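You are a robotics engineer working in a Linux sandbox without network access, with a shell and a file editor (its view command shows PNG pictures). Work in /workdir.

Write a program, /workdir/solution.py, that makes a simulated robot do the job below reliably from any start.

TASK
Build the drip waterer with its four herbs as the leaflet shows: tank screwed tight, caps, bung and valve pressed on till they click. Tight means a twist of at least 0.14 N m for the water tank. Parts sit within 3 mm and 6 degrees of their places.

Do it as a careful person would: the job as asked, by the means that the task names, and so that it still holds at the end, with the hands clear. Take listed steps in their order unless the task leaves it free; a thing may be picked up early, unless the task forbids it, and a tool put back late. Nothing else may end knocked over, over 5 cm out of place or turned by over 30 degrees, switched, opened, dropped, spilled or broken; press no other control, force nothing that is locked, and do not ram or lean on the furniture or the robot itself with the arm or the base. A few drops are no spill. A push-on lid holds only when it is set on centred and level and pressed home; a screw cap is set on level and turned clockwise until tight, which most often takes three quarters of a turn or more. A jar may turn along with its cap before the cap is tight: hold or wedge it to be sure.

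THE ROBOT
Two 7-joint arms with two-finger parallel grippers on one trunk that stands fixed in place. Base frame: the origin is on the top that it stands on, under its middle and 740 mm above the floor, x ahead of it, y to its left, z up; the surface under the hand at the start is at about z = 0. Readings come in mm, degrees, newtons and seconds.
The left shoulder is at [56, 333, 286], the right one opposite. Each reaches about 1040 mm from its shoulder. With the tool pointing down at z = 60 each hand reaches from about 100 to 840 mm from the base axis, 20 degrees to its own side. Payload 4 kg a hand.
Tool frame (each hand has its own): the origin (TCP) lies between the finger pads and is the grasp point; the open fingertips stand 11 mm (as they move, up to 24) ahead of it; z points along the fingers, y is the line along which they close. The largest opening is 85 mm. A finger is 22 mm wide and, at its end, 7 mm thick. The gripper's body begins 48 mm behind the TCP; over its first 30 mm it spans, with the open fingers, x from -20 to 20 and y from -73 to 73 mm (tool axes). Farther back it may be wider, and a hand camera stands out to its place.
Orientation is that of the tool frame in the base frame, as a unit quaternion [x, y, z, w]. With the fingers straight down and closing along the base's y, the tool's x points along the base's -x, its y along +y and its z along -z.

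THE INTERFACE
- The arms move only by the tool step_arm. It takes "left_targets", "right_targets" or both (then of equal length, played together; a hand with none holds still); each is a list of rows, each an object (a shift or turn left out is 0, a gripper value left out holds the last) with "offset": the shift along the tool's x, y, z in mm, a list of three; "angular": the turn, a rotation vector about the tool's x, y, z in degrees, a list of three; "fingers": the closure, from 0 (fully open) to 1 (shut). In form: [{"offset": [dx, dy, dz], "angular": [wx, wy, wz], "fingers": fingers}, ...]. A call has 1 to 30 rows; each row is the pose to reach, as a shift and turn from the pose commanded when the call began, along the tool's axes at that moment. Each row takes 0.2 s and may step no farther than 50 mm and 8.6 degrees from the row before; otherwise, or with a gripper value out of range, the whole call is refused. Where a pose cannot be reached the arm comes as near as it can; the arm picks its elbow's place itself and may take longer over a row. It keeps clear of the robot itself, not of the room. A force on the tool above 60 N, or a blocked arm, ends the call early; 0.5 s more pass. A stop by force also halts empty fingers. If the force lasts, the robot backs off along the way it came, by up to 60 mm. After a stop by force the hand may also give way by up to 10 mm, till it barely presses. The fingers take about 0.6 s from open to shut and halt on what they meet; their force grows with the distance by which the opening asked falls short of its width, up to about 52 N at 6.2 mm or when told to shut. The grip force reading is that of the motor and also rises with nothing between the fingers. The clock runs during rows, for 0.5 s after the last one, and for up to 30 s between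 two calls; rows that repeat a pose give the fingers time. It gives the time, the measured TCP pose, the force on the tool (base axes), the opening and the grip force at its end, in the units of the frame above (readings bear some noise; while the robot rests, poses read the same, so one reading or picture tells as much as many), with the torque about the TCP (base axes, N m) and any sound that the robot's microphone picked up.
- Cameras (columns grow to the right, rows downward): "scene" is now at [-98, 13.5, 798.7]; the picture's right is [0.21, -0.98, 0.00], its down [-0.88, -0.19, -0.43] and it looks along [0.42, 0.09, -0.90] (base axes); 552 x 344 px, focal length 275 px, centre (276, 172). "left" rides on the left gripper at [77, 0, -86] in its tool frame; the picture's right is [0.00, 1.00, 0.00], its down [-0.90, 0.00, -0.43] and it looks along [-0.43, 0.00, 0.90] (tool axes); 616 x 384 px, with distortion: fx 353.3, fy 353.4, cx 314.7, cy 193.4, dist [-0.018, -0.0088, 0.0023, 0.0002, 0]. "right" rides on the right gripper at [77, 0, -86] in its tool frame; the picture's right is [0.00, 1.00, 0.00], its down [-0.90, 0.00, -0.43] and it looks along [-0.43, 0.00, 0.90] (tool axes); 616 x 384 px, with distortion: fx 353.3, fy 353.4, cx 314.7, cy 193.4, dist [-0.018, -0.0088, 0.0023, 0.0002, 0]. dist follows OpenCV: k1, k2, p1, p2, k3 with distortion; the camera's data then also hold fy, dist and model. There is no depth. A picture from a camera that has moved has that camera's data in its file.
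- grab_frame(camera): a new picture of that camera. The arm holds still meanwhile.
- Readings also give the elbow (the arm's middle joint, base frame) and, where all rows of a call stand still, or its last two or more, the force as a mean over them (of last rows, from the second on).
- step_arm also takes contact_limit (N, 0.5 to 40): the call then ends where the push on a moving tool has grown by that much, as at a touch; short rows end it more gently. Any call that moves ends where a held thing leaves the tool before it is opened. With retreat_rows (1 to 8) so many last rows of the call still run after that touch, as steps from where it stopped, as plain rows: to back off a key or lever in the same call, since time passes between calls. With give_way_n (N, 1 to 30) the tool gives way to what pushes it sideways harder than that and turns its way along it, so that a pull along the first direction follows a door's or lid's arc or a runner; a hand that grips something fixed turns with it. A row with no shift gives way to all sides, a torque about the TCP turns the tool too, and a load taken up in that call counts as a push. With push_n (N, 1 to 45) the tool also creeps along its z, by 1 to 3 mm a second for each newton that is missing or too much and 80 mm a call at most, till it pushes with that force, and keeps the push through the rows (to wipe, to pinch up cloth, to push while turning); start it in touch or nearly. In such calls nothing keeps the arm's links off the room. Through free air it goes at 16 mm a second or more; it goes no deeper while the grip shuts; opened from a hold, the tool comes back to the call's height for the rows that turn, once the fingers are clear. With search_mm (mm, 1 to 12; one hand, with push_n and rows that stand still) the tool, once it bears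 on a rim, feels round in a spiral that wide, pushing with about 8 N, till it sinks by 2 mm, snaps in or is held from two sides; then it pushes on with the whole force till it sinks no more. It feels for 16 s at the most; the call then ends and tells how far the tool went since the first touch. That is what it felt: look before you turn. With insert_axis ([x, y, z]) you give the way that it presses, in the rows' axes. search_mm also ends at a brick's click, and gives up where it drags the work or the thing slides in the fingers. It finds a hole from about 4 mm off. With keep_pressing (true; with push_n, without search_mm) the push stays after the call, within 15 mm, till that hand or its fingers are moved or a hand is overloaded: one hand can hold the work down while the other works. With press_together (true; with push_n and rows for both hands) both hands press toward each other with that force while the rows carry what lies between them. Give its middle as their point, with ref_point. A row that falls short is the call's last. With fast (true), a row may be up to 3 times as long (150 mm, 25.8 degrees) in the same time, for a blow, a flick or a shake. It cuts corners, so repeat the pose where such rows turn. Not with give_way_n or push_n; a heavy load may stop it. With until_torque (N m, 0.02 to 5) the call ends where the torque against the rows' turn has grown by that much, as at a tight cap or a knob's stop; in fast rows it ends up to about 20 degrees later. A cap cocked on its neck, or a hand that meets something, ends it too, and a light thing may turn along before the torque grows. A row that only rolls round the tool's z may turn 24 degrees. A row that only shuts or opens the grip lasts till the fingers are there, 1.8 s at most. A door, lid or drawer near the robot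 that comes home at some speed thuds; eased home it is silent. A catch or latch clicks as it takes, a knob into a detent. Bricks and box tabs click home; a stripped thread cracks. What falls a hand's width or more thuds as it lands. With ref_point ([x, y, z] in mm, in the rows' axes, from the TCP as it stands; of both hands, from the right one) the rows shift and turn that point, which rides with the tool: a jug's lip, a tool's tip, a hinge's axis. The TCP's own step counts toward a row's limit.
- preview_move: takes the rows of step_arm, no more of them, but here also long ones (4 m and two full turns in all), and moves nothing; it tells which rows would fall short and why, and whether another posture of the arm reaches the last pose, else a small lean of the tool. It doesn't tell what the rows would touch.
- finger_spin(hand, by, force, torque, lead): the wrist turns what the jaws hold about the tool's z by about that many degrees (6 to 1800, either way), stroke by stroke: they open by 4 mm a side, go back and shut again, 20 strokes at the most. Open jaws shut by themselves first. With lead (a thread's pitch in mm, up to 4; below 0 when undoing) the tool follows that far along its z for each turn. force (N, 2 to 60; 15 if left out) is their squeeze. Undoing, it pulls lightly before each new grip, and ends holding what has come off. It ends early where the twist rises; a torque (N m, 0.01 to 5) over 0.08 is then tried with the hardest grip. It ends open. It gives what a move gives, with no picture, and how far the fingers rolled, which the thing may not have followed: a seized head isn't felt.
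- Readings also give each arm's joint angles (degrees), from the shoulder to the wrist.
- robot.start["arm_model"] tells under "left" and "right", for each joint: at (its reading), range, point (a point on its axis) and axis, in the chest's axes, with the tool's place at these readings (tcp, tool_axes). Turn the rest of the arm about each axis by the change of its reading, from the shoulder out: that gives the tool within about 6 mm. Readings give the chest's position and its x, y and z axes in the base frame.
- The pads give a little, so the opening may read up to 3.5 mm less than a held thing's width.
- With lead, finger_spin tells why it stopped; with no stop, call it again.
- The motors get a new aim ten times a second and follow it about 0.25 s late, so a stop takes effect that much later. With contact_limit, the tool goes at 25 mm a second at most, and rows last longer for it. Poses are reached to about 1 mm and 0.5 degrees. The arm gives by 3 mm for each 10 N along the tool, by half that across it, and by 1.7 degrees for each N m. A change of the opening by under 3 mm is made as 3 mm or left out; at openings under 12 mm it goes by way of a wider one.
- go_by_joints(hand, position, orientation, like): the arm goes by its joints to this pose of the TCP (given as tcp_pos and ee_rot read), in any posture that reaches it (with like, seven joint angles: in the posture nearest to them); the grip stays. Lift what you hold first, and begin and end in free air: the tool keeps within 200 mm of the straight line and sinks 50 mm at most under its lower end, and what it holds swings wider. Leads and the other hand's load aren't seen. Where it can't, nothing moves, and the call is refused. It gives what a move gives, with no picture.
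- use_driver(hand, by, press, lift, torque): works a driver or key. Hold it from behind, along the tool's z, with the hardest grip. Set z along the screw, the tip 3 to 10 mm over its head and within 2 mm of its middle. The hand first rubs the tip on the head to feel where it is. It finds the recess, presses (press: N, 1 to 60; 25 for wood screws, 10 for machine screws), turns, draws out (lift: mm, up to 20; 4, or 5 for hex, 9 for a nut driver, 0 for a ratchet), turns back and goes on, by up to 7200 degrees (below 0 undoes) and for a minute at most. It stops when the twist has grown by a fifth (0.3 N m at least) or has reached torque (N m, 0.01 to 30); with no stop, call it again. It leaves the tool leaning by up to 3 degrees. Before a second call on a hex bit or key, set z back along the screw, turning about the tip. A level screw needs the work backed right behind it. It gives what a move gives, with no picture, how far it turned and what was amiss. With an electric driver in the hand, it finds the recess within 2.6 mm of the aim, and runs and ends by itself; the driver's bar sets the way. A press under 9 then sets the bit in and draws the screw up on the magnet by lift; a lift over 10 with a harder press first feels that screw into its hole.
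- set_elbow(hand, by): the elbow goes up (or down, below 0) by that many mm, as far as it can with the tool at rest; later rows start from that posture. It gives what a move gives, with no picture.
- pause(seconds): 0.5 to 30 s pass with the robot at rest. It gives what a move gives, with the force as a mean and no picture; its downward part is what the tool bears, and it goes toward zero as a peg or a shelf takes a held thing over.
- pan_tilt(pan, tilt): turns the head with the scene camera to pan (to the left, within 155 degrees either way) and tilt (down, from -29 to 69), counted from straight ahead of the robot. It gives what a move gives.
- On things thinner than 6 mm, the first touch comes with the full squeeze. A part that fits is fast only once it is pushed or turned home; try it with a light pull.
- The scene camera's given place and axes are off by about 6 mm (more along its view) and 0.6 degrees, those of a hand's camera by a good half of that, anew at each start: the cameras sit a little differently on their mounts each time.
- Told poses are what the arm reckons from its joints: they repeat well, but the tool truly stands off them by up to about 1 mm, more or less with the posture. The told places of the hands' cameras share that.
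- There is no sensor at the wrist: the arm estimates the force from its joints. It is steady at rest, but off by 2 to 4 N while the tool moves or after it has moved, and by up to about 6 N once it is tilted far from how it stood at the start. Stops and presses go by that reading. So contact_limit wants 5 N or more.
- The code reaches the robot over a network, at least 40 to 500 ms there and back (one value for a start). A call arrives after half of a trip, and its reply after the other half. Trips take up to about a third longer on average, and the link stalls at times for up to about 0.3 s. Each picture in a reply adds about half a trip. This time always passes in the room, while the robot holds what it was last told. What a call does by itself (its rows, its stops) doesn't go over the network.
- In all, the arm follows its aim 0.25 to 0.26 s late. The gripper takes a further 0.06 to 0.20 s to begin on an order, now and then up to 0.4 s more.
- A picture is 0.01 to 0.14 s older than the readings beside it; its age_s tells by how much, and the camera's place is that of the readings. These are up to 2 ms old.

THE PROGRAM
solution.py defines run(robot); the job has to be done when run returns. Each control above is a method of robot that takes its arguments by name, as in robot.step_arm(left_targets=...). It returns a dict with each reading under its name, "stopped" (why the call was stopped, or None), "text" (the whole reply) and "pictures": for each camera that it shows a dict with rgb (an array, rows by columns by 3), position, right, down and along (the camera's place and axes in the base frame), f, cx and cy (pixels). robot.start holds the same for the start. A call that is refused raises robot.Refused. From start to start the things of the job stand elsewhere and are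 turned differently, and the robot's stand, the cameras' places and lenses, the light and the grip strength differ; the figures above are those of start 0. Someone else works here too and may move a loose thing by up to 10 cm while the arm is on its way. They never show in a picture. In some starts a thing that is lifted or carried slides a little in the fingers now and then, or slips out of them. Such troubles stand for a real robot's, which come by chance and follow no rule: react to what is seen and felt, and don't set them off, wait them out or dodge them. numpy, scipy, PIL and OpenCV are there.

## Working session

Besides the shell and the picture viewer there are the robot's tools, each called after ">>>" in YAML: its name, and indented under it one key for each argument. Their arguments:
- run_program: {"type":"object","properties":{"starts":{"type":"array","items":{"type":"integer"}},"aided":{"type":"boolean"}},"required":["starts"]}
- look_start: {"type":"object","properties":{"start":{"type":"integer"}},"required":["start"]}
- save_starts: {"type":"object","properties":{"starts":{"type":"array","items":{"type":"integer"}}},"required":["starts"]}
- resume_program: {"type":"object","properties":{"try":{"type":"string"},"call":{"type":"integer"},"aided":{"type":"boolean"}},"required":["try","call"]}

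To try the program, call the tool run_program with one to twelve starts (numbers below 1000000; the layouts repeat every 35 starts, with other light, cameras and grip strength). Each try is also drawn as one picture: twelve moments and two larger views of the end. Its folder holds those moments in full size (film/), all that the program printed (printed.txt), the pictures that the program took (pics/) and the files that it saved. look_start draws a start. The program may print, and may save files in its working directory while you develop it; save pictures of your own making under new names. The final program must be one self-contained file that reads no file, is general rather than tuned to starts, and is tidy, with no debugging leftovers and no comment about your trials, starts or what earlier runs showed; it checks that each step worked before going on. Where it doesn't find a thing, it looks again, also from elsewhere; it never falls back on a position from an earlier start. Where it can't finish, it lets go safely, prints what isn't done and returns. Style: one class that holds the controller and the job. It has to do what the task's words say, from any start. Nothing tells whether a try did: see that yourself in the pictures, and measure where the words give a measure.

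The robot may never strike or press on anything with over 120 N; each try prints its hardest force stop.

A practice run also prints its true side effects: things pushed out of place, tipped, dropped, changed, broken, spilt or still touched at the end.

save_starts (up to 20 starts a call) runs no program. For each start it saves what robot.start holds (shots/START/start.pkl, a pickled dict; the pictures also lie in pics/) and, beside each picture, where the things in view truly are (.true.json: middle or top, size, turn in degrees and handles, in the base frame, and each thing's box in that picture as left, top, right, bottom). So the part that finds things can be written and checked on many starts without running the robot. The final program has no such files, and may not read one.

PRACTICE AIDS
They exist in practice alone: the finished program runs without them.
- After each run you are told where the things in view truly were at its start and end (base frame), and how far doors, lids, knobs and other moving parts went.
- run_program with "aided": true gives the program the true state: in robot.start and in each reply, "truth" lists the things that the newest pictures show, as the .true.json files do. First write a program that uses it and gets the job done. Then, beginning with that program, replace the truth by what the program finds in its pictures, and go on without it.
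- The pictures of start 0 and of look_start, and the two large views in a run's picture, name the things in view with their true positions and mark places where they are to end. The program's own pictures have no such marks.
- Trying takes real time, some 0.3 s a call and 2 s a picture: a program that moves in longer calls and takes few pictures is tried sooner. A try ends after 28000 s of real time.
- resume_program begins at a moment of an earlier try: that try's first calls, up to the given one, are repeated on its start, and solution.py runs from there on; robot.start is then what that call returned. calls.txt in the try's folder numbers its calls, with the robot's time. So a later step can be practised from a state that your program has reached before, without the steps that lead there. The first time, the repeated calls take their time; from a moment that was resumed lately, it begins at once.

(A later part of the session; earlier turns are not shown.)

```bash
cd /workdir; cat src/d_arm.py src/e_look.py
```

```text
class Builder:
    """The controller of both arms, and the job."""

    def __init__(self, robot):
        self.robot = robot
        self.readings = dict(robot.start)
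        self.arms = {hand: self.arm_model(hand) for hand in HANDS}
        self.things = []
        self.held = None
        self.random = np.random.default_rng(0)

    # ------------------------------------------------------------------- kinematics

    def arm_model(self, hand):
        model, chest = self.readings["arm_model"][hand], np.array(self.readings["chest position"]) * UP
        axes, tool = unit(np.array(model["axis"], float)), shift(*np.add(model["tcp"], chest))
        tool[:3, :3] = Rotation.from_matrix(np.transpose(model["tool_axes"])).as_matrix()
        arm = Record(hand=hand, at=np.array(model["at"]), axes=axes, points=np.add(model["point"], chest), tool=tool,
                     limits=np.array(model["range"], float), cross=np.array([np.cross(np.eye(3), a) for a in axes]),
                     mount=None, trust=0.0, parked=False)
        arm.limits[1, 0] = -55
        straight, points, axes = (value[0] for value in self.forward(arm, np.zeros((1, 7))))
        arm.straight, arm.signs = straight[:3, :3], np.sign(axes[range(7), [2, 1, 2, 1, 2, 1, 2]])
        arm.shoulder = np.r_[points[0, :2], points[1, 2]]
        arm.lengths = np.diff([points[1, 2], points[3, 2], points[5, 2], straight[2, 3]])
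        arm.column = [lathe([(0, 48), (230, 48)], at=shift(*points[0, :2])),
                      lathe([(200, 70), (340, 70)], at=shift(*points[0, :2]))]
        return arm

    @staticmethod
    def forward(arm, joints):
        """Tool poses, and the joints' points and axes, for rows of joint angles."""
        angles = np.radians(joints - arm.at)[:, :, None, None]
        turns = np.eye(3) + np.sin(angles) * arm.cross + (1 - np.cos(angles)) * (arm.cross @ arm.cross)
        pose, points, axes = np.tile(np.eye(4), (len(joints), 1, 1)), [], []
        for k in range(7):
            points.append(pose[:, :3, :3] @ arm.points[k] + pose[:, :3, 3])
            axes.append(pose[:, :3, :3] @ arm.axes[k])
            pose[:, :3, :3] = pose[:, :3, :3] @ turns[:, k]
            pose[:, :3, 3] = points[k] - pose[:, :3, :3] @ arm.points[k]
        return pose @ arm.tool, np.stack(points, 1), np.stack(axes, 1)

    def follow(self, arm, joints, tools, rounds=5):
        """Moves the joints by the least amount to the tool poses; also tells which get there."""
        for _ in range(rounds):
            now, points, axes = self.forward(arm, joints)
            spin = tools[:, :3, :3] @ now[:, :3, :3].transpose(0, 2, 1)
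            error = np.c_[(tools - now)[:, :3, 3] / 1000, (spin - spin.transpose(0, 2, 1))[:, [2, 0, 1], [1, 2, 0]] / 2]
            slopes = np.concatenate([np.cross(axes, now[:, None, :3, 3] - points) / 1000, axes], 2)
            square = slopes.transpose(0, 2, 1) @ slopes + 1e-5 * np.eye(6)
            step = np.degrees(slopes @ np.linalg.solve(square, error[..., None]))[..., 0]
            joints = joints + step * np.minimum(1, 20 / (np.abs(step).max(1, keepdims=True) + 1e-9))
        spare = np.minimum(joints - arm.limits[:, 0], arm.limits[:, 1] - joints)
        return joints, (np.abs(error).max(1) < 1e-3) & np.all(spare > [6, 4, 6, 2.5, 6, 4, 6], 1) & (joints[:, 3] > 16)

    def postures(self, arm, tools):
        """Joint angles that reach the tool poses, with the elbow swung to many places, and each one's pose."""
        upper, fore, hand = arm.lengths
        reach = tools[:, :3, 3] - hand * tools[:, :3, 2] - arm.shoulder
        bends = ((reach ** 2).sum(1) - upper ** 2 - fore ** 2) / (2 * upper * fore)
        pairs = grid(np.flatnonzero((bends > -0.85) & (bends < 0.97)), np.arange(-90, 91, 18))
        index, swing = pairs[:, 0], np.radians(pairs[:, 1:])
        bend, out = np.arccos(bends[index, None]), unit(reach[index])
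        high = unit(UP - out * out[:, 2:])
        high = np.cos(swing) * high + np.sin(swing) * np.cross(out, high)
        lift = np.arctan2(fore * np.sin(bend), upper + fore * np.cos(bend))
        frames = [np.stack([np.sin(a) * out - np.cos(a) * high, np.cross(high, out),
                            np.cos(a) * out + np.sin(a) * high], 2) for a in (lift, lift - bend)]
        wrist = frames[1].transpose(0, 2, 1) @ tools[index, :3, :3] @ arm.straight.T
        seeds = np.vstack([np.c_[a, bend, b] for a in zyz(frames[0]) for b in zyz(wrist)])
        index = np.tile(index, 4)
        joints, good = self.follow(arm, (np.degrees(seeds) * arm.signs + 180) % 360 - 180, tools[index], 4)
        return joints[good], index[good]

    # --------------------------------------------------------------------- readings

    def joints(self, arm):
        return np.array(self.readings[arm.hand + "_joint angles"], float)

    def tool(self, arm):
        pose = shift(*self.readings[arm.hand + "_tcp_pos"])
        pose[:3, :3] = Rotation.from_quat(self.readings[arm.hand + "_ee_rot"]).as_matrix()
        return pose

    def opening(self, arm):
        return float(np.clip(self.readings[arm.hand + "_opening"], 0, 85))

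    def other(self, arm):
        return self.arms[HANDS[arm.hand == HANDS[0]]]

    # ------------------------------------------------------------------- free space

    def links(self, arm):
        """The upper arm and forearm as they stand now."""
        points = self.forward(arm, self.joints(arm)[None])[1][0]
        pieces = []
        for start, end, radius in ((points[1], points[3], 68), (points[3], points[5], 62)):
            at = shift(*start) @ turn(*angle(UP, end - start) * unit(np.cross(UP, end - start)))
            pieces.append(lathe([(-50, radius), (np.linalg.norm(end - start) + 50, radius)], at=at, sides=8))
        return pieces

    def solids(self, arm=None, without=(), seeing=False, parked=True):
        """What is in an arm's way, or in the way of a camera."""
        placed = [(thing.pose, piece) for thing in self.things
                  if not any(thing is skipped for skipped in without) and thing.state != ("unseen" if seeing else "held")
                  for piece in SHAPES[thing.kind].pieces]
        placed += [(np.eye(4), piece) for piece in (MAST if seeing else MAST + HEAD_ROOM)]
        for each in self.arms.values():
            placed += [(np.eye(4), piece) for piece in each.column]
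            if seeing or (parked and each is not arm):
                placed += [(np.eye(4), piece) for piece in self.links(each)]
                body = HAND_BODY[:1] if each is arm else HAND_BODY
                placed += [(self.tool(each), piece) for piece in body + fingers(self.opening(each))]
        return gather(placed)

    @staticmethod
    def hand_balls(opening, cargo=None):
        """Balls that fill the hand and what it carries, a (kind, pose in the tool) pair."""
        centres, radii = balls(fingers(opening) + HAND_BODY)
        if cargo is None:
            return centres, radii
        inner, sizes = balls(SHAPES[cargo[0]].pieces)
        return np.vstack([centres, apply(cargo[1], inner)]), np.r_[radii, sizes]

    @staticmethod
    def hand_gaps(tools, hand, solids):
        """Room between the hand, at each tool pose, and each of the solids near it."""
        centres, radii = hand
        size = (np.linalg.norm(centres + 110 * UP, axis=1) + radii).max()
        near = (gaps(apply(tools, -110 * UP[None]), np.array([size]), solids) < 40).any(0)
        near[0] = True
        return gaps(apply(tools, centres), radii, Record(**{key: part[near] for key, part in vars(solids).items()}))

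    def arm_gaps(self, arm, joints, solids):
        """The least room between the links and the solids, or between the hand and its own upper arm."""
        tools, points, _ = self.forward(arm, joints)
        shoulder, elbow, wrist = points[:, 1, None], points[:, 3, None], points[:, 5, None]
        upper = shoulder + np.array([0.45, 0.65, 0.85, 1])[:, None] * (elbow - shoulder)
        fore = elbow + np.array([0.2, 0.4, 0.6, 0.8, 1])[:, None] * (wrist - elbow)
        room = gaps(np.concatenate([upper, fore], 1), np.array([55, 55, 68, 74, 66, 52, 50, 58, 64.0]), solids).min(1)
        hand = apply(tools, np.array([[0, 0, -10], [0, 0, -80], [55, 0, -120], [0, 0, -190.0]]))
        own = np.linalg.norm(hand[:, :, None] - upper[:, None], axis=3).min((1, 2)) - 125
        return np.minimum(room, own)

    def options(self, arm, starts, ends, hands, solids, near=0.5):
        """Postures for straight moves from the start poses to the end poses, with their costs in seconds.

        hands: the hand's balls on the way and at the end.
        """
        steps = [(starts, hands[0], 8.0), (0.6 * starts + 0.4 * ends, hands[0], near),
                 (0.25 * starts + 0.75 * ends, hands[0], near), (ends, hands[0], near), (ends, hands[1], near)]
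        alive, cost = np.arange(len(starts)), np.zeros(len(starts))
        for tools, hand, least in steps[::-1]:
            if len(alive):
                room = self.hand_gaps(tools[alive], hand, solids)
                cost[alive] += 2 * np.exp(-np.maximum(room[:, 1:], 0) / 6).sum(1)
                alive = alive[room.min(1) > least]
        first, index = self.postures(arm, starts[alive])
        index = alive[index]
        last, good = self.follow(arm, first, ends[index], 4)
        first, last, index = first[good], last[good], index[good]
        if not len(index):
            return None
        room = np.minimum(self.arm_gaps(arm, first, solids), self.arm_gaps(arm, last, solids))
        spare = np.minimum(*(np.minimum(q - arm.limits[:, 0], arm.limits[:, 1] - q) for q in (first, last)))
        cost = (cost[index] + 20 * np.exp(-room / 25) + (8 * np.exp(-spare / [12, 6, 12, 3, 12, 6, 12])).sum(1)
                + 12 * np.exp(-np.minimum(np.abs(first[:, 5]), np.abs(last[:, 5])) / 10)
                + np.abs(last - first).max(1) / 8)
        good = room > 12
        return Record(joints=first[good], index=index[good], cost=cost[good]) if good.any() else None

    @staticmethod
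    def duration(a, b):
        return cdist(np.atleast_2d(a), np.atleast_2d(b), "chebyshev") / 20

    def route(self, arm, goal):
        """Joint angles to pass on a free way from here to the goal, or None."""
        solids = self.solids(arm)
        cargo = (self.held.thing.kind, self.held.grip) if self.held and self.held.arm is arm else None
        hand = self.hand_balls(self.opening(arm), cargo)

        def room(joints):
            tools = self.forward(arm, joints)[0]
            free = np.minimum(self.hand_gaps(tools, hand, solids).min(1), self.arm_gaps(arm, joints, solids))
            return np.minimum(free, tools[:, 0, 3] - self.one("bench").pose[0, 3] - BAY[0, 0]) if cargo else free

        def passable(a, b):
            tcp = self.forward(arm, np.linspace(a, b, 9))[0][:, :3, 3]
            length = max(np.linalg.norm(np.diff(tcp, axis=0), axis=1).sum(), 4 * np.abs(b - a).max())
            joints = np.linspace(a, b, 3 + int(length / 14))
            from_ends = np.abs(joints[:, None] - ends).max(2)
            needed = np.minimum(16, (at_ends - 1 + 0.7 * from_ends).min(1))
            return all(np.all(room(joints[k::3]) > needed[k::3]) for k in (1, 0, 2))

        ends = np.array([self.joints(arm), goal])
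        at_ends, tools, nodes, raised = room(ends), self.forward(arm, ends)[0], [ends], ends
        for height in (50, 110, 180, 260):
            raised, good = self.follow(arm, raised, shift(z=height) @ tools, 6)
            nodes.append(raised[good])
        nodes, verdicts = np.vstack(nodes), {}
        for scatter in (0, 15, 25, 40, 60):
            if scatter:
                share = self.random.random((60, 1))
                extra = ends[0] + share * (ends[1] - ends[0]) + self.random.normal(0, scatter, (60, 7))
                extra = np.clip(extra, arm.limits[:, 0] + 10, arm.limits[:, 1] - 10)
                nodes = np.vstack([nodes, extra[room(extra) > 30][:20]])
            times = self.duration(nodes, nodes) + cdist(nodes, nodes) / 200 + 1
            for (a, b), verdict in verdicts.items():
                times[a, b] = times[b, a] = times[a, b] * verdict
            for _ in range(40):
                before = dijkstra(times, indices=0, return_predecessors=True)[1]
                if before[1] < 0:
                    break
                path = [1]
                while path[0]:
                    path.insert(0, before[path[0]])
                for a, b in zip(path, path[1:]):
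                    if (a, b) not in verdicts:
                        verdicts[a, b] = passable(nodes[a], nodes[b])
                    if not verdicts[a, b]:
                        times[a, b] = times[b, a] = 0
                        break
                else:
                    return nodes[path[1:]]
        return None

    # ----------------------------------------------------------------------- motion

    def command(self, name, **arguments):
        """Calls the robot, keeps the readings and notices when a held part has gone."""
        reply = getattr(self.robot, name)(**arguments)
        self.readings.update(reply)
        if self.held:
            arm, thing = self.held.arm, self.held.thing
            thing.pose = self.tool(arm) @ self.held.grip
            if self.opening(arm) < SHAPES[thing.kind].width - 3.4:
                self.forget(thing)
                self.held = None
                raise RuntimeError(f"the {thing.kind} slipped out of the fingers")
        return reply

    def glide(self, arm, *goals, pace=30.0, opening=None, **limits):
        """Moves the tool straight to each pose in turn, by up to pace mm a row."""
        moves = [np.zeros(6)]
        for goal in goals:
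            move = untwist(inverse(self.tool(arm)) @ goal)
            way = move - moves[-1]
            count = int(max(np.linalg.norm(way[:3]) / pace, np.linalg.norm(way[3:]) / 6)) + 1
            moves += list(np.linspace(moves[-1], move, count + 1)[1:])
        grip = {} if opening is None else {"fingers": float(np.clip(1 - opening / 85, 0, 1))}
        rows = [{"offset": list(move[:3]), "angular": list(move[3:]), **grip} for move in moves[1:]]
        return self.command("step_arm", **{arm.hand + "_targets": rows}, **limits)

    def set_fingers(self, arm, opening):
        rows = [{"fingers": float(np.clip(1 - opening / 85, 0, 1))}] * 2
        return self.command("step_arm", **{arm.hand + "_targets": rows})

    def swing(self, arm, goal, splits=3):
        """Moves straight in the joints, in pieces if the tool's path bends far."""
        start = self.joints(arm)
        tools = self.forward(arm, np.linspace(start, goal, 11))[0]
        tcp = tools[:, :3, 3]
        bulge = np.linalg.norm(tcp - np.linspace(tcp[0], tcp[-1], 11), axis=1).max()
        if not splits or (bulge < 150 and tcp[:, 2].min() > tcp[[0, -1], 2].min() - 35):
            try:
                reply = self.command("go_by_joints", hand=arm.hand, position=list(tcp[-1]), like=list(goal),
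                                     orientation=list(Rotation.from_matrix(tools[-1, :3, :3]).as_quat()))
            except self.robot.Refused as refusal:
                if not splits:
                    raise RuntimeError(f"a move was refused: {refusal}") from refusal
            else:
                if reply["stopped"]:
                    raise RuntimeError(f"a move was stopped: {reply['stopped']}")
                return
        self.swing(arm, (start + goal) / 2, splits - 1)
        self.swing(arm, goal, splits - 1)

    def travel(self, arm, choices):
        """Goes to the cheapest of the postures that has a free way to it; tells which, or None."""
        goals, costs = choices.joints, choices.cost.copy()
        for _ in range(4):
            best = np.argmin(costs)
            if np.isinf(costs[best]):
                break
            way = self.route(arm, goals[best])
            if way is not None:
                for joints in way:
                    self.swing(arm, joints)
                return best
            costs[np.abs(goals - goals[best]).max(1) < 35] = np.inf
        return None

    def park(self, arm):
        """Folds the arm up high, over its own side of the bench."""
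        outward = np.sign(arm.shoulder[1])
        tools = np.array([shift(*arm.shoulder) @ turn(z=outward * bearing) @ shift(out, 0, 230) @ pointing(yaw, tilt)
                          for bearing in (-8, 10, 30, 60) for out in (230, 300)
                          for yaw, tilt in ((0, 30), (180, -30), (90, 0), (-90, 0))])
        hand = self.hand_balls(85)
        found = self.options(arm, tools, tools, (hand, hand), self.solids(arm), near=25)
        points = self.forward(arm, found.joints)[1]
        inward = -outward * (points[:, 3, 1] + tools[found.index, 1, 3] - 2 * arm.shoulder[1])
        found.cost += inward / 40 + self.duration(self.joints(arm), found.joints)[0]
        arm.parked = self.travel(arm, found) is not None

    def handover(self, arm):
        """What it costs to work with this arm next."""
        return 12 * (not self.other(arm).parked)

    def engage(self, arm):
        """Makes an arm the working one, with the other parked."""
        if not self.other(arm).parked:
            self.park(self.other(arm))
        arm.parked = False

    # ---------------------------------------------------------------------- looking

    def one(self, kind):
        return next((thing for thing in self.things if thing.kind == kind), None)

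    def add(self, kind, pose, state):
        self.things.append(Record(kind=kind, pose=pose, state=state, parent=None, range=1000.0, quality=1.0))
        return self.things[-1]

    def forget(self, *gone):
        self.things = [thing for thing in self.things if not any(thing is each for each in gone)]

    def picture(self, arm=None):
        """A new picture from a hand's camera, or else from the head's."""
        name = arm.hand if arm else "scene"
        shot = self.robot.grab_frame(camera=name)["pictures"][name]
        camera = shift(*shot["position"])
        camera[:3, :3] = Rotation.from_matrix(np.c_[shot["right"], shot["down"], shot["along"]]).as_matrix()
        rgb = cv2.GaussianBlur(shot["rgb"].astype(np.float32), (0, 0), 0.6)
        view = Record(arm=arm, camera=camera, rgb=rgb, logs=np.log(rgb + 8),
                      focal=np.array([shot["f"], shot.get("fy", shot["f"])]), centre=np.array([shot["cx"], shot["cy"]]),
                      distortion=np.array(shot.get("dist", np.zeros(5)), float))
        if arm:
            self.calibrate(view)
        return view

    def calibrate(self, view):
        """Corrects a hand camera's place by where the open fingers show in its pictures."""
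        arm, tool = view.arm, self.tool(view.arm)
        if arm.mount is None:
            arm.mount = inverse(tool) @ view.camera
        if arm.trust < 0.93 and self.opening(arm) > 84.5:
            fit = align(view, gather([(np.eye(4), MAST[0])]), "open hand", tool, [3, 3, 3, 0, 0, 0.3], tool, reach=7)
            if fit.support > max(0.6, arm.trust):
                arm.mount, arm.trust = inverse(fit.pose) @ view.camera, fit.support
        view.camera = tool @ arm.mount

    def find_bench(self):
        """Finds the bench's far right corner, where the wood ends against the walls."""
        pitch, depth = 5, 800
        xs, ys = np.arange(-450, 1100, pitch), np.arange(-1500, 600, pitch)
        close = (np.abs(xs - 200) < 250)[:, None] & (np.abs(ys) < 420)
        wood = np.zeros((len(xs), len(ys)))
        pan = self.readings["head pan, tilt"][0]
        for aim in (pan - 35, pan):
            self.command("pan_tilt", pan=aim, tilt=62)
            view = self.picture()
            shown = from_above(view, open_pixels(view, self.solids(seeing=True)).astype(np.float32), xs, ys, 0) > 0.9
            warmth = from_above(view, view.logs[..., 0] - view.logs[..., 1], xs, ys, 0)
            usual = np.percentile(warmth[shown & close], 60) if (shown & close).any() else 0.3
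            wood += shown * np.clip(warmth - usual + 0.055, -0.04, 0.04)
        total = np.cumsum(np.cumsum(wood[:, ::-1], 1)[:, ::-1], 0)
        inside = total[depth // pitch:] - total[:-depth // pitch]
        row, column = np.unravel_index(np.argmax(inside), inside.shape)
        self.add("bench", shift(xs[row] + depth, ys[column]), "fixed")

    def viewpoints(self, arm, target, distances, avoid, parked):
        """Postures in which the arm's camera shows the target well."""
        cameras = np.array([shift(*target) @ turn(z=bearing) @ turn(y=lean) @ shift(z=distance) @ turn(z=yaw - bearing)
                            @ turn(x=172) for distance in distances for lean in (0, 20, 38)
                            for bearing in (range(0, 360, 60) if lean else [0]) for yaw in range(0, 360, 45)])
        tools, rays = cameras @ inverse(CAMERA), cameras[:, :3, 3] - target
        blocking = self.solids(arm, self.of_state("unseen") + [self.one("base")], parked=parked)
        sight = gaps(target + np.linspace(0.2, 1, 14)[:, None] * rays[:, None], np.zeros(14), blocking).min(1)
        keep = (tools[:, 2, 2] < -0.5) & (tools[:, 0, 3] > -40) & (sight > min(8, sight.max() - 1))
        tools, rays, hand = tools[keep], rays[keep], self.hand_balls(85)
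        found = self.options(arm, tools, tools, (hand, hand), self.solids(arm, parked=parked), near=15)
        if found:
            extra = angle(rays, UP) / 8 + np.maximum(0, 130 - tools[:, 2, 3]) / 4
            for tool in avoid:
                extra += np.maximum(0, 100 - angle(tools[:, :3, 1], tool[:3, 1])) / 4
            found.cost += extra[found.index] + self.duration(self.joints(arm), found.joints)[0]
        return found

    def look_at(self, target, distances, arm=None, avoid=()):
        """Takes a picture of a point with the arm that does it best, not from the tool poses to avoid."""
        target = np.array(target, float)
        arms = [arm]
        if arm is None:
            costs = [(self.viewpoints(each, target, distances, avoid, False), each) for each in self.arms.values()]
            costs = [(found.cost.min() + self.handover(each), each) for found, each in costs if found]
            arms = [each for _, each in sorted(costs, key=lambda pair: pair[0])]
        for each in arms:
            self.engage(each)
            found = self.viewpoints(each, target, distances, avoid, True)
            if found and self.travel(each, found) is not None:
                return self.picture(each)
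        return None

    def sweep(self, cells, centre, distances, radius=190):
        """Yields pictures until every cell of the bench top has been in one, or can't be seen."""
        while len(cells):
            crowd = (cdist(cells, cells) < radius).sum(1)
            target = cells[np.argmax(crowd - np.linalg.norm(cells - centre, axis=1) / 12)]
            view = self.look_at(target, distances)
            done = np.linalg.norm(cells - target, axis=1) < 45
            if view:
                eye, solids = view.camera[:3, 3], self.solids(view.arm, self.of_state("loose"), seeing=True)
                done |= (framed(view, project(view, cells), 30) & ~hidden(eye, cells + 20 * UP, solids, pad=12)
                         & (angle(eye - cells, UP) < 45))
                yield view
            cells = cells[~done]

    def of_state(self, *states):
        return [thing for thing in self.things if thing.state in states]

    def bay_cells(self, pitch=40):
        """Points all over the free bench top between the right wall and the neighbouring kit."""
        cells = grid(*(np.arange(low + pitch / 2, high, pitch) for low, high in BAY.T), [0.0])
        cells = apply(self.one("bench").pose, cells)
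        solids = self.solids(without=self.of_state("unseen", "loose"), parked=False)
        return cells[gaps(cells[:, None] + 22 * UP, np.zeros(1), solids).min(1) > 15]
```

```bash
cd /workdir; cat src/f_find.py
```

```text
    # ---------------------------------------------------------------------- finding

    def update(self, thing, pose):
        """Gives a thing a new pose; what sits on it goes along."""
        for child in self.things:
            if child.parent is thing:
                self.update(child, pose @ inverse(thing.pose) @ child.pose)
        thing.pose = pose

    def fit(self, view, thing, spread, frame=None, reach=3.0):
        return align(view, self.solids(view.arm, [thing], seeing=True), thing.kind, thing.pose, spread, frame, reach)

    def colours(self, view, past):
        """The evidence in a picture, where it shows this kit's bay past the given things."""
        solids = self.solids(view.arm, past, seeing=True)
        return evidence(view, open_pixels(view, solids, self.one("bench").pose))

    def find_fixture(self, kind, guess, distances, slack):
        """Finds the leaflet or the rack near a guessed pose."""
        best, tools = None, []
        for _ in range(3):
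            view = self.look_at(guess[:3, 3], distances, avoid=tools)
            if view:
                tools.append(self.tool(view.arm))
                maps, pose = self.colours(view, [self.one(kind)]), guess
                for room, turns in ((slack, range(-9, 10, 3)), (15, np.arange(-2, 2.1, 0.5))):
                    found = match(view, maps, kind, [pose @ turn(z=by) for by in turns], room, size=160)
                    pose = found.pose
                found.view = view
                best = found if best is None or found.quality > best.quality else best
                if found.quality > 0.5 and found.shown > 0.8:
                    break
        if best is None or best.quality < 0.25:
            raise RuntimeError(f"the {kind} wasn't found")
        return best

    def find_base(self, centre, radius):
        """Sweeps the bench round a point till the base shows, and gives its pose but for quarter turns."""
        base, cells = self.one("base"), self.bay_cells()
        for view in self.sweep(cells[np.linalg.norm(cells - centre, axis=1) < radius], centre, (520, 600)):
            maps = self.colours(view, self.of_state("loose", "seated") + [base])
            for place in blobs(view, maps, "base", "plate")[:2]:
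                found = recognise(view, maps, "base", *place[:2], 70)
                if found.shown > 0.7 and found.quality > (0.3 if base else 0.5):
                    return found.pose
        raise RuntimeError("the base wasn't found")

    def measure_base(self):
        """Measures the base from close by, and tells its sides apart by the drain hole."""
        base, tools, holes = self.one("base"), [], np.zeros(4)
        for _ in range(4):
            view = self.look_at(base.pose[:3, 3] + 25 * UP, (280, 340), avoid=tools)
            if view:
                tools.append(self.tool(view.arm))
                fit = self.fit(view, base, [8, 8, 0, 0, 0, 3], reach=12)
                if fit.support > 0.45:
                    base.pose, solids = fit.pose, self.solids(view.arm, [base], seeing=True)
                    turns = [base.pose @ turn(z=by) for by in (0, 90, 180, 270)]
                    holes += [hollow(view, solids, pose @ DRAIN @ shift(z=28.5), 5.9) for pose in turns]
                    if np.diff(np.sort(holes))[-1] > 0.25:
                        base.pose = turns[np.argmax(holes)]
                        return
        raise RuntimeError("the base's drain wasn't found")

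    def find_rack(self, guess):
        """Finds the rack, and with it the post that stands in it."""
        found = self.find_fixture("rack", guess, (400, 480), 110)
        rack = self.one("rack") or self.add("rack", found.pose, "fixed")
        self.update(rack, found.pose)
        if not self.one("post"):
            self.add("post", rack.pose @ POST_IN_RACK, "loose").parent = rack
        self.update(rack, self.fit(found.view, rack, [3, 3, 0, 0, 0, 1], reach=4).pose)

    def spot(self, view):
        """Brings the list of loose parts up to date with a picture; the closer and fuller view counts."""
        known = [thing for thing in self.of_state("loose") if SHAPES[thing.kind].count]
        maps, eye = self.colours(view, known), view.camera[:3, 3]
        known = [thing for thing in known if framed(view, project(view, middle(thing.kind, thing.pose)[None]), 0)[0]]
        for thing in known:
            thing.shown = match(view, maps, thing.kind, [thing.pose], 0).shown
        for found in sightings(view, maps, [(thing.kind, middle(thing.kind, thing.pose)) for thing in known]):
            body = gather([(found.pose, piece) for piece in SHAPES[found.kind].pieces])
            there = [thing for thing in self.of_state("loose") if SHAPES[thing.kind].count
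                     and gaps(middle(thing.kind, thing.pose)[None, None], np.zeros(1), body).min() < 8]
            distance = np.linalg.norm(middle(found.kind, found.pose) - eye) / found.shown ** 3
            for thing in there:
                thing.shown = 0
            if all(distance / found.quality < 1.2 * thing.range / thing.quality for thing in there):
                same = next((thing for thing in there if thing.kind == found.kind), None)
                same = same or self.add(found.kind, found.pose, "loose")
                same.pose, same.range, same.quality = same_turn(same, found.pose), distance, found.quality
                self.forget(*(thing for thing in there if thing is not same))
        self.forget(*(thing for thing in known if thing.shown > 0.8
                      and np.linalg.norm(thing.pose[:3, 3] - eye) < max(330, 0.9 * thing.range)))

    def loose(self, kind):
        return [thing for thing in self.of_state("loose") if thing.kind == kind]

    def search(self, kind, centre):
        """Sweeps the bench outward from a point till a part of this kind shows."""
        for distances in ((380, 460), (280, 340)):
            for view in self.sweep(self.bay_cells(), centre, distances):
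                self.spot(view)
                if self.loose(kind):
                    return
        raise RuntimeError(f"no {kind} was found")

    def survey(self):
        """Finds the bench, what stands on it and all parts, keeping above whatever isn't seen yet."""
        self.find_bench()
        bench = self.one("bench")
        tall, low = (self.add(kind, bench.pose, "unseen") for kind in ("tall things", "low things"))
        for arm in self.arms.values():
            self.glide(arm, shift(z=max(0, 370 - self.tool(arm)[2, 3])) @ self.tool(arm), opening=85)
        leaflet = self.find_fixture("leaflet", bench.pose @ LEAFLET_ON_BENCH, (540, 620), 110).pose
        self.add("leaflet", leaflet, "fixed")
        self.forget(tall)
        self.find_rack(bench.pose @ RACK_ON_BENCH)
        low.pose = shift(z=-80) @ bench.pose
        self.add("base", self.find_base(leaflet[:3, 3] - [240, 30, 0], 700), "fixed")
        self.measure_base()
        for view in self.sweep(self.bay_cells(), self.one("base").pose[:3, 3], (430, 520)):
            self.spot(view)
        self.forget(low)

    def confirm(self, view, thing):
        """Measures a loose part from close by; tells whether it is still there."""
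        self.spot(view)
        if not any(thing is each for each in self.things):
            return False
        round_ = not SHAPES[thing.kind].square and abs(thing.pose[2, 2]) > 0.9
        fit = self.fit(view, thing, [3, 3, 0, 0, 0, 0 if round_ else 4], reach=4)
        if fit.support > 0.3:
            thing.pose = fit.pose
        elif thing.parent:
            self.find_rack(thing.parent.pose)
        else:
            self.forget(thing)
        return fit.support > 0.3
```

```bash
cd /workdir; cat src/g_handle.py src/h_job.py; cat build.py dev2.py
```

```text
    # --------------------------------------------------------------------- handling

    def descents(self, arm, kind, ends, rise, solids):
        """Postures for coming down to any of the tool poses round a part, with the opening to use."""
        width, found = SHAPES[kind].width, None
        for opening, extra in ((width + 15, 0), (width + 7, 6)):
            hands = self.hand_balls(opening), self.hand_balls(width)
            more = self.options(arm, shift(z=rise) @ ends, ends, hands, solids)
            if more:
                more.cost, more.opening = more.cost + extra, np.full(len(more.cost), opening)
                found = join([found, more])
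            if found and found.cost.min() < 6:
                break
        return found

    def plan(self, arm, kind, pose, goal, solids, seated):
        """Ways for an arm to pick a part up such that it can then set it down at the goal."""
        form, ways = SHAPES[kind], []
        change = angle(pose[:3, 2], goal[:3, 2])
        for lean in range(-165, 180, 15):
            froms, tos = spun(kind, pose, lean), spun(kind, goal, lean)
            if not len(froms) or not len(tos):
                continue
            tilts = [angle((poses[0] @ pointing(0, lean))[:3, 2], -UP) for poses in (froms, tos)]
            if max(tilts) > change / 2 + (21 if change > 45 else 32) or (seated and kind == "tank" and lean):
                continue
            grip, share = hold(kind, lean, [above_bench(froms[0]), (UP, form.reach) if seated else above_bench(tos[0])])
            picks = share > 0.3 and self.descents(arm, kind, froms @ grip, HOVER, solids)
            places = picks and self.descents(arm, kind, tos @ grip, 45, solids)
            if places:
                onward = (self.duration(picks.joints, places.joints) + places.cost).min(1)
                picks.cost += onward + max(tilts) / 3 + 25 * (1 - share)
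                picks.spins = inverse(pose) @ froms[picks.index]
                picks.grips = np.tile(grip, (len(onward), 1, 1))
                ways.append(picks)
        return join(ways)

    def reach(self, arm, ways):
        if not ways:
            return None
        ways.cost += self.duration(self.joints(arm), ways.joints)[0]
        return self.travel(arm, ways)

    def pick(self, arm, thing, goal, seated):
        """Looks at a part from close by and lifts it; tells whether it is then in the hand."""
        form = SHAPES[thing.kind]
        self.engage(arm)
        ways = self.plan(arm, thing.kind, thing.pose, goal, self.solids(arm, [thing]), seated)
        best = self.reach(arm, ways)
        if best is None:
            raise RuntimeError(f"no way to the {thing.kind}")
        if self.opening(arm) < form.width + 25:
            self.set_fingers(arm, 85)
        hover, view = self.tool(arm), self.picture(arm)
        if not self.confirm(view, thing):
            return False
        end = thing.pose @ ways.spins[best] @ ways.grips[best]
        off = untwist(inverse(hover) @ shift(z=HOVER) @ end)
        room = self.hand_gaps(end[None], self.hand_balls(ways.opening[best]), self.solids(arm, [thing]))
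        if np.linalg.norm(off[:3]) > 20 or np.linalg.norm(off[3:]) > 12 or room.min() < -0.5:
            return False
        self.glide(arm, shift(z=HOVER - 10) @ end, shift(z=HOVER - 20) @ end, opening=ways.opening[best])
        if not self.glide(arm, end, pace=15, contact_limit=8)["stopped"] or self.tool(arm)[2, 3] < end[2, 3] + 1.5:
            self.set_fingers(arm, form.width - form.squeeze)
            if abs(self.opening(arm) - form.width + 0.5) < 2.2:
                rest = untwist(inverse(self.tool(arm)) @ end) * [1, 0, 1, 0, 1, 0]
                self.held = Record(arm=arm, thing=thing, grip=twist(rest) @ inverse(ways.grips[best]))
                thing.state, thing.parent = "held", None
                self.learn_grip(self.picture(arm))
            else:
                self.set_fingers(arm, form.width + 15)
        self.glide(arm, shift(z=HOVER) @ end, pace=15)
        return bool(self.held)

    def carry(self, goal, rise):
        """Brings the held part to rise above the goal; tells its turn there and how far to open."""
        arm, thing, grip = self.held.arm, self.held.thing, self.held.grip
        poses = spun(thing.kind, goal, np.degrees(np.arctan2(grip[2, 0], -grip[2, 2])))
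        ways = self.descents(arm, thing.kind, poses @ inverse(grip), rise, self.solids(arm))
        best = self.reach(arm, ways)
        if best is None:
            raise RuntimeError(f"no way for the {thing.kind} to its place")
        return inverse(goal) @ poses[ways.index[best]], ways.opening[best]

    def fit_held(self, view, grip, give):
        """Fits the held part, starting from a pose in the tool; give: how far it may have slid."""
        tool, thing = self.tool(self.held.arm), self.held.thing
        thing.pose = tool @ grip
        frame = tool @ shift(z=fingertip(SHAPES[thing.kind].width) - 12)
        fit = self.fit(view, thing, [give, 1, give, 0.2, 0.7 * give, 0.3], frame)
        fit.grip, thing.pose = inverse(tool) @ fit.pose, tool @ self.held.grip
        return fit

    def learn_grip(self, view):
        """Notes how the part lies in the fingers, and how it looks there, while it still stands."""
        held, tool = self.held, self.tool(self.held.arm)
        held.thing.pose = tool @ held.grip
        fit = self.fit(view, held.thing, [1, 1, 0, 0, 0, 0])
        if fit.support > 0.4:
            held.grip = inverse(tool) @ fit.pose
        held.look = self.fit_held(view, held.grip, 3).grip

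    def measure_held(self, view):
        """Follows a slide of the part in the fingers by the change of its look."""
        held = self.held
        stayed = self.fit_held(view, held.look, 0.3)
        slid = max((self.fit_held(view, shift(x, 0, z) @ held.look, 3)
                    for x, z in ((0, 0), (0, 4), (0, 8), (0, -4), (4, 0), (-4, 0), (8, 0), (-8, 0))),
                   key=lambda fit: fit.support)
        if slid.support > max(0.35, stayed.support + 0.12):
            held.grip, held.look = slid.grip @ inverse(held.look) @ held.grip, slid.grip
            held.thing.pose = self.tool(held.arm) @ held.grip

    def let_go(self, opening, state, rise):
        arm, thing = self.held.arm, self.held.thing
        self.held, thing.state = None, state
        self.set_fingers(arm, opening)
        self.glide(arm, shift(z=rise) @ self.tool(arm), pace=12)

    def put_down(self, goal):
        """Sets the held part on the bench."""
        arm = self.held.arm
        spin, opening = self.carry(goal, 45)
        self.measure_held(self.picture(arm))
        end = goal @ spin @ inverse(self.held.grip)
        self.glide(arm, shift(z=10) @ end, shift(z=-1) @ end, pace=10, contact_limit=5)
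        self.held.thing.pose = goal
        self.let_go(opening, "loose", HOVER)

    # ---------------------------------------------------------------------- the job

    def choose(self, things, goal, seated):
        """The cheapest pair of an arm and one of the parts for a move to the goal, with its cost; or None."""
        pairs = []
        for thing in things:
            for arm in sorted(self.arms.values(), key=self.handover):
                if all(cost > self.handover(arm) + 15 for cost, _, _ in pairs):
                    ways = self.plan(arm, thing.kind, thing.pose, goal, self.solids(arm, [thing], parked=False), seated)
                    if ways:
                        pairs.append((ways.cost.min() + self.handover(arm) + 30 * (1 - thing.quality), arm, thing))
        return min(pairs, key=lambda pair: pair[0], default=None)

    def relay(self, thing, goal):
        """Moves or turns a part on the bench so that an arm can then bring it to the goal."""
        cells = self.bay_cells(25)
        room = gaps(cells[:, None] + 200 * UP, np.zeros(1), self.solids(parked=False)).min(1)
        others = self.solids(without=[thing, self.one("bench")], parked=False)
        room = np.minimum(room - 60, gaps(cells[:, None] + 30 * UP, np.zeros(1), others).min(1))
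        inside = apply(inverse(self.one("bench").pose), cells)[:, :2]
        room = np.minimum(room, np.minimum(inside - BAY[0], BAY[1] - inside).min(1))
        scores = np.minimum(room, 90) - cdist(cells, [goal[:3, 3], thing.pose[:3, 3]]).sum(1) / 20
        form, plans = SHAPES[thing.kind], []
        for _ in range(12):
            x, y, _ = place = cells[np.argmax(scores)]
            scores[np.linalg.norm(cells - place, axis=1) < 90] = -np.inf
            tilt = 0 if 0 in form.rests and thing.pose[2, 2] > -0.7 else next(t for t in form.rests if t % 180)
            for heading in range(0, 360, 90) if tilt else [0, 45][:1 + form.square]:
                pose = resting(thing.kind, tilt, heading, x, y)
                there = self.choose([thing], pose, False)
                if there:
                    start, thing.pose = thing.pose, pose
                    onward = self.choose([thing], goal, True)
                    thing.pose = start
                    if onward:
                        plans.append((there[0] + onward[0], there[1], pose))
            if len(plans) > 1:
                break
        if not plans:
            raise RuntimeError(f"the {thing.kind} is out of reach")
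        _, arm, pose = min(plans, key=lambda plan: plan[0])
        if self.pick(arm, thing, pose, False):
            self.put_down(pose)

    def fetch(self, kind, goal):
        """Gets a part of this kind into a hand, held such that it can go to the goal."""
        centre = goal[:3, 3]
        for _ in range(6):
            if not self.loose(kind):
                self.search(kind, centre)
            things = sorted(self.loose(kind), key=lambda thing: -thing.quality)
            best = self.choose(things, goal, True)
            centre = (best[2] if best else things[0]).pose[:3, 3] * [1, 1, 0]
            if best is None:
                self.relay(things[0], goal)
            elif self.pick(*best[1:], goal, True):
                return
        raise RuntimeError(f"no {kind} could be picked up")

    def push(self, force, **extra):
        arm = self.held.arm
        return self.command("step_arm", **{arm.hand + "_targets": [{}] * 6}, push_n=force,
                            insert_axis=list(-self.tool(arm)[2, :3]), **extra)

    def locate(self, view, thing):
        """Measures a piece of the waterer anew; tells whether it is where it was."""
        fit = self.fit(view, thing, [1.5, 1.5, 0, 0, 0, 0.5 * SHAPES[thing.kind].square])
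        if fit.support > 0.3:
            self.update(thing, fit.pose)
        return fit.support > 0.3

    def install(self, step):
        """Carries out one step of the leaflet."""
        parent = self.one(step.parent)
        if not self.held:
            self.fetch(step.kind, shift(z=step.drop) @ parent.pose @ step.seat)
        arm, thing = self.held.arm, self.held.thing
        spin, opening = self.carry(shift(z=step.drop) @ parent.pose @ step.seat, step.depth - step.drop + 20)
        view = self.picture(arm)
        self.measure_held(view)
        anchor = self.one("base") if step.parent == "post" else parent
        if not self.locate(view, anchor):
            self.find_again()
            return False
        for attempt in range(3):
            goal = parent.pose @ step.seat @ spin
            end = goal @ inverse(self.held.grip)
            self.glide(arm, shift(z=step.depth + 4) @ end, pace=10)
            self.glide(arm, shift(z=step.drop - 1.5) @ end, pace=3, contact_limit=6)
            left = thing.pose[2, 3] - goal[2, 3]
            self.note(f"left {left:.1f}")
            if left < max(step.depth - 2.5, step.drop + 2):
                break
            if attempt:
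                self.push(15, search_mm=4)
                left = thing.pose[2, 3] - goal[2, 3]
                self.note(f"searched, left {left:.1f}")
                if left < step.depth - 2.5:
                    break
            self.glide(arm, shift(z=8) @ self.tool(arm), pace=4)
            view = self.picture(arm)
            self.measure_held(view)
            self.locate(view, anchor)
        else:
            raise RuntimeError(f"the {thing.kind} doesn't go in")
        if step.fixing == "press":
            for force in (15, 30, 45):
                text = self.push(force)["text"]
                self.note(f"pressed {force}, left {thing.pose[2, 3] - goal[2, 3]:.1f}")
                if "click" in text:
                    break
        elif step.fixing == "screw":
            self.picture(arm)
            held, self.held = self.held, None
            self.command("finger_spin", hand=arm.hand, by=720, force=20, torque=0.22, lead=3)
            self.note("spun")
            self.held = held
        elif left > step.drop + 1.5:
            self.push(10)
            self.note(f"pushed, left {thing.pose[2, 3] - goal[2, 3]:.1f}")
        self.let_go(opening, "seated", max(60, step.depth + 25))
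        thing.pose, thing.parent = goal, parent
        view = self.picture(arm)
        self.fit(view, thing, [1, 1, 3, 1, 1, 0.5 * SHAPES[thing.kind].square])
        if thing.kind in ("post", "cross", "tank", "strainer", "lid"):
            self.locate(view, thing)
        return True

    def find_again(self):
        """Finds the waterer after it has been moved."""
        base = self.one("base")
        pose = self.find_base(base.pose[:3, 3], 200)
        self.update(base, same_turn(base, pose))

    def build(self, steps):
        for step in steps:
            for _ in range(5):
                try:
                    if self.install(step):
                        break
                except RuntimeError as trouble:
                    print(trouble)
            else:
                return False
        return True
import glob
open('/workdir/main.py','w').write(''.join(open(f).read() for f in sorted(glob.glob('/workdir/src/*.py'))))
"""dev harness: logs estimates against truth, saves states for resuming"""
from main import *
import main, pickle, os, sys, time, traceback
from rec import Rec
np.set_printoptions(precision=1,suppress=True,linewidth=220)
NAMES={'waterer base':'base','square post':'post','pipe cross':'cross','potted herb':'herb','dripper':'dripper','tank strainer':'strainer','tank lid':'lid','dripper cap':'cap','water tank':'tank','drain bung':'bung','air valve':'valve'}
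def truth_list(r):
    T=r.get('truth') or []
    return T['things'] if isinstance(T,dict) else T
class Dev(Builder):
    truth={}
    def picture(s,arm=None):
        v=Builder.picture(s,arm); s.truth={'truth':s.robot.last.get('truth')}; v.n=s.robot.n; return v
    def true(s,kind,near):
        T=[t for t in truth_list(s.truth) if NAMES.get(t['name'])==kind]
        return min(T,key=lambda t:np.linalg.norm(np.array(t['centre'])-near)) if T else None
    def fit(s,view,thing,spread,frame=None,reach=3.0):
        f=Builder.fit(s,view,thing,spread,frame,reach); who=sys._getframe(1).f_code.co_name
        c=middle(thing.kind,f.pose); t=s.true(thing.kind,c)
        pickle.dump(Record(n=view.n,who=who,kind=thing.kind,state=thing.state,pose=thing.pose,spread=spread,frame=frame,reach=reach,fit=f,solids=s.solids(view.arm,[thing],seeing=True),camera=view.camera,hand=view.arm.hand,tool=s.tool(view.arm),opening=s.opening(view.arm),true=t),FF); FF.flush()
        if who!='fit_held' or spread[0]<1: print(f'  [{view.n}] {who} {thing.kind} sup {f.support:.2f} n {f.count} ch',f.change,'at',c,'err',t and (c-t['centre']),t and (t['yaw'],t['tilt']))
        return f
    def measure_held(s,view):
        g=s.held.grip; r=Builder.measure_held(s,view); th=s.held.thing; c=middle(th.kind,th.pose); t=s.true(th.kind,c)
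        print(f'  [{view.n}] held {th.kind} slide',untwist(s.held.grip@inverse(g)),'err',t and (c-t['centre']),t and t['tilt']); return r
    def note(s,text):
        r=s.readings; h=(s.held.arm.hand if s.held else s.lasthand); print('   ',text,'| t',r['time_s'],h,r[h+'_tcp_pos'],'F',r[h+'_wrist_force'],'M',r[h+'_moment'],'o',r[h+'_opening'])
    def engage(s,arm):
        s.lasthand=arm.hand; return Builder.engage(s,arm)
    def install(s,step):
        n=next(k for k,x in enumerate(STEPS) if x is step)
        print('==',n,step.kind,'call',s.robot.n,'t',s.readings['time_s'],'cpu %.0f'%time.process_time())
        if not os.path.exists(f'state{n}.pkl'):
            d={k:v for k,v in vars(s).items() if k not in('robot','truth')}; d['readings']={k:v for k,v in s.readings.items() if k!='pictures'}
            pickle.dump((d,s.robot.n),open(f'state{n}.pkl','wb'))
        s.reached=n; return Builder.install(s,step)
def run(robot,resume=None,last=99):
    global FF
    FF=open('fits.pkl','wb'); out=sys.stdout; sys.stdout=open('log.txt','w',buffering=1); ok=False; b=Dev.__new__(Dev); b.reached=-1; err=''
    try:
        if resume:
            d,n=pickle.load(open(f'/workdir/runs/{resume[0]}/state{resume[1]}.pkl','rb')); vars(b).update(d); b.robot=Rec(robot); b.robot.n=b.robot.n0=n; first=resume[1]
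            pickle.dump(n,open('first_call.pkl','wb'))
        else:
            b.__init__(Rec(robot)); b.survey(); first=0
            print('things',[(t.kind,round(float(t.quality),2)) for t in b.things if t.quality<0.6],len(b.things),'bench',b.one('bench').pose[:2,3]-b.one('post').pose[:2,3])
        ok=b.build(STEPS[first:last])
    except Exception as e:
        traceback.print_exc(file=sys.stdout); err=repr(e)[:200]
    sys.stdout=out; print('ok' if ok else 'FAILED',b.reached,err,'t',b.readings['time_s'],'cpu %.0f'%time.process_time())
```

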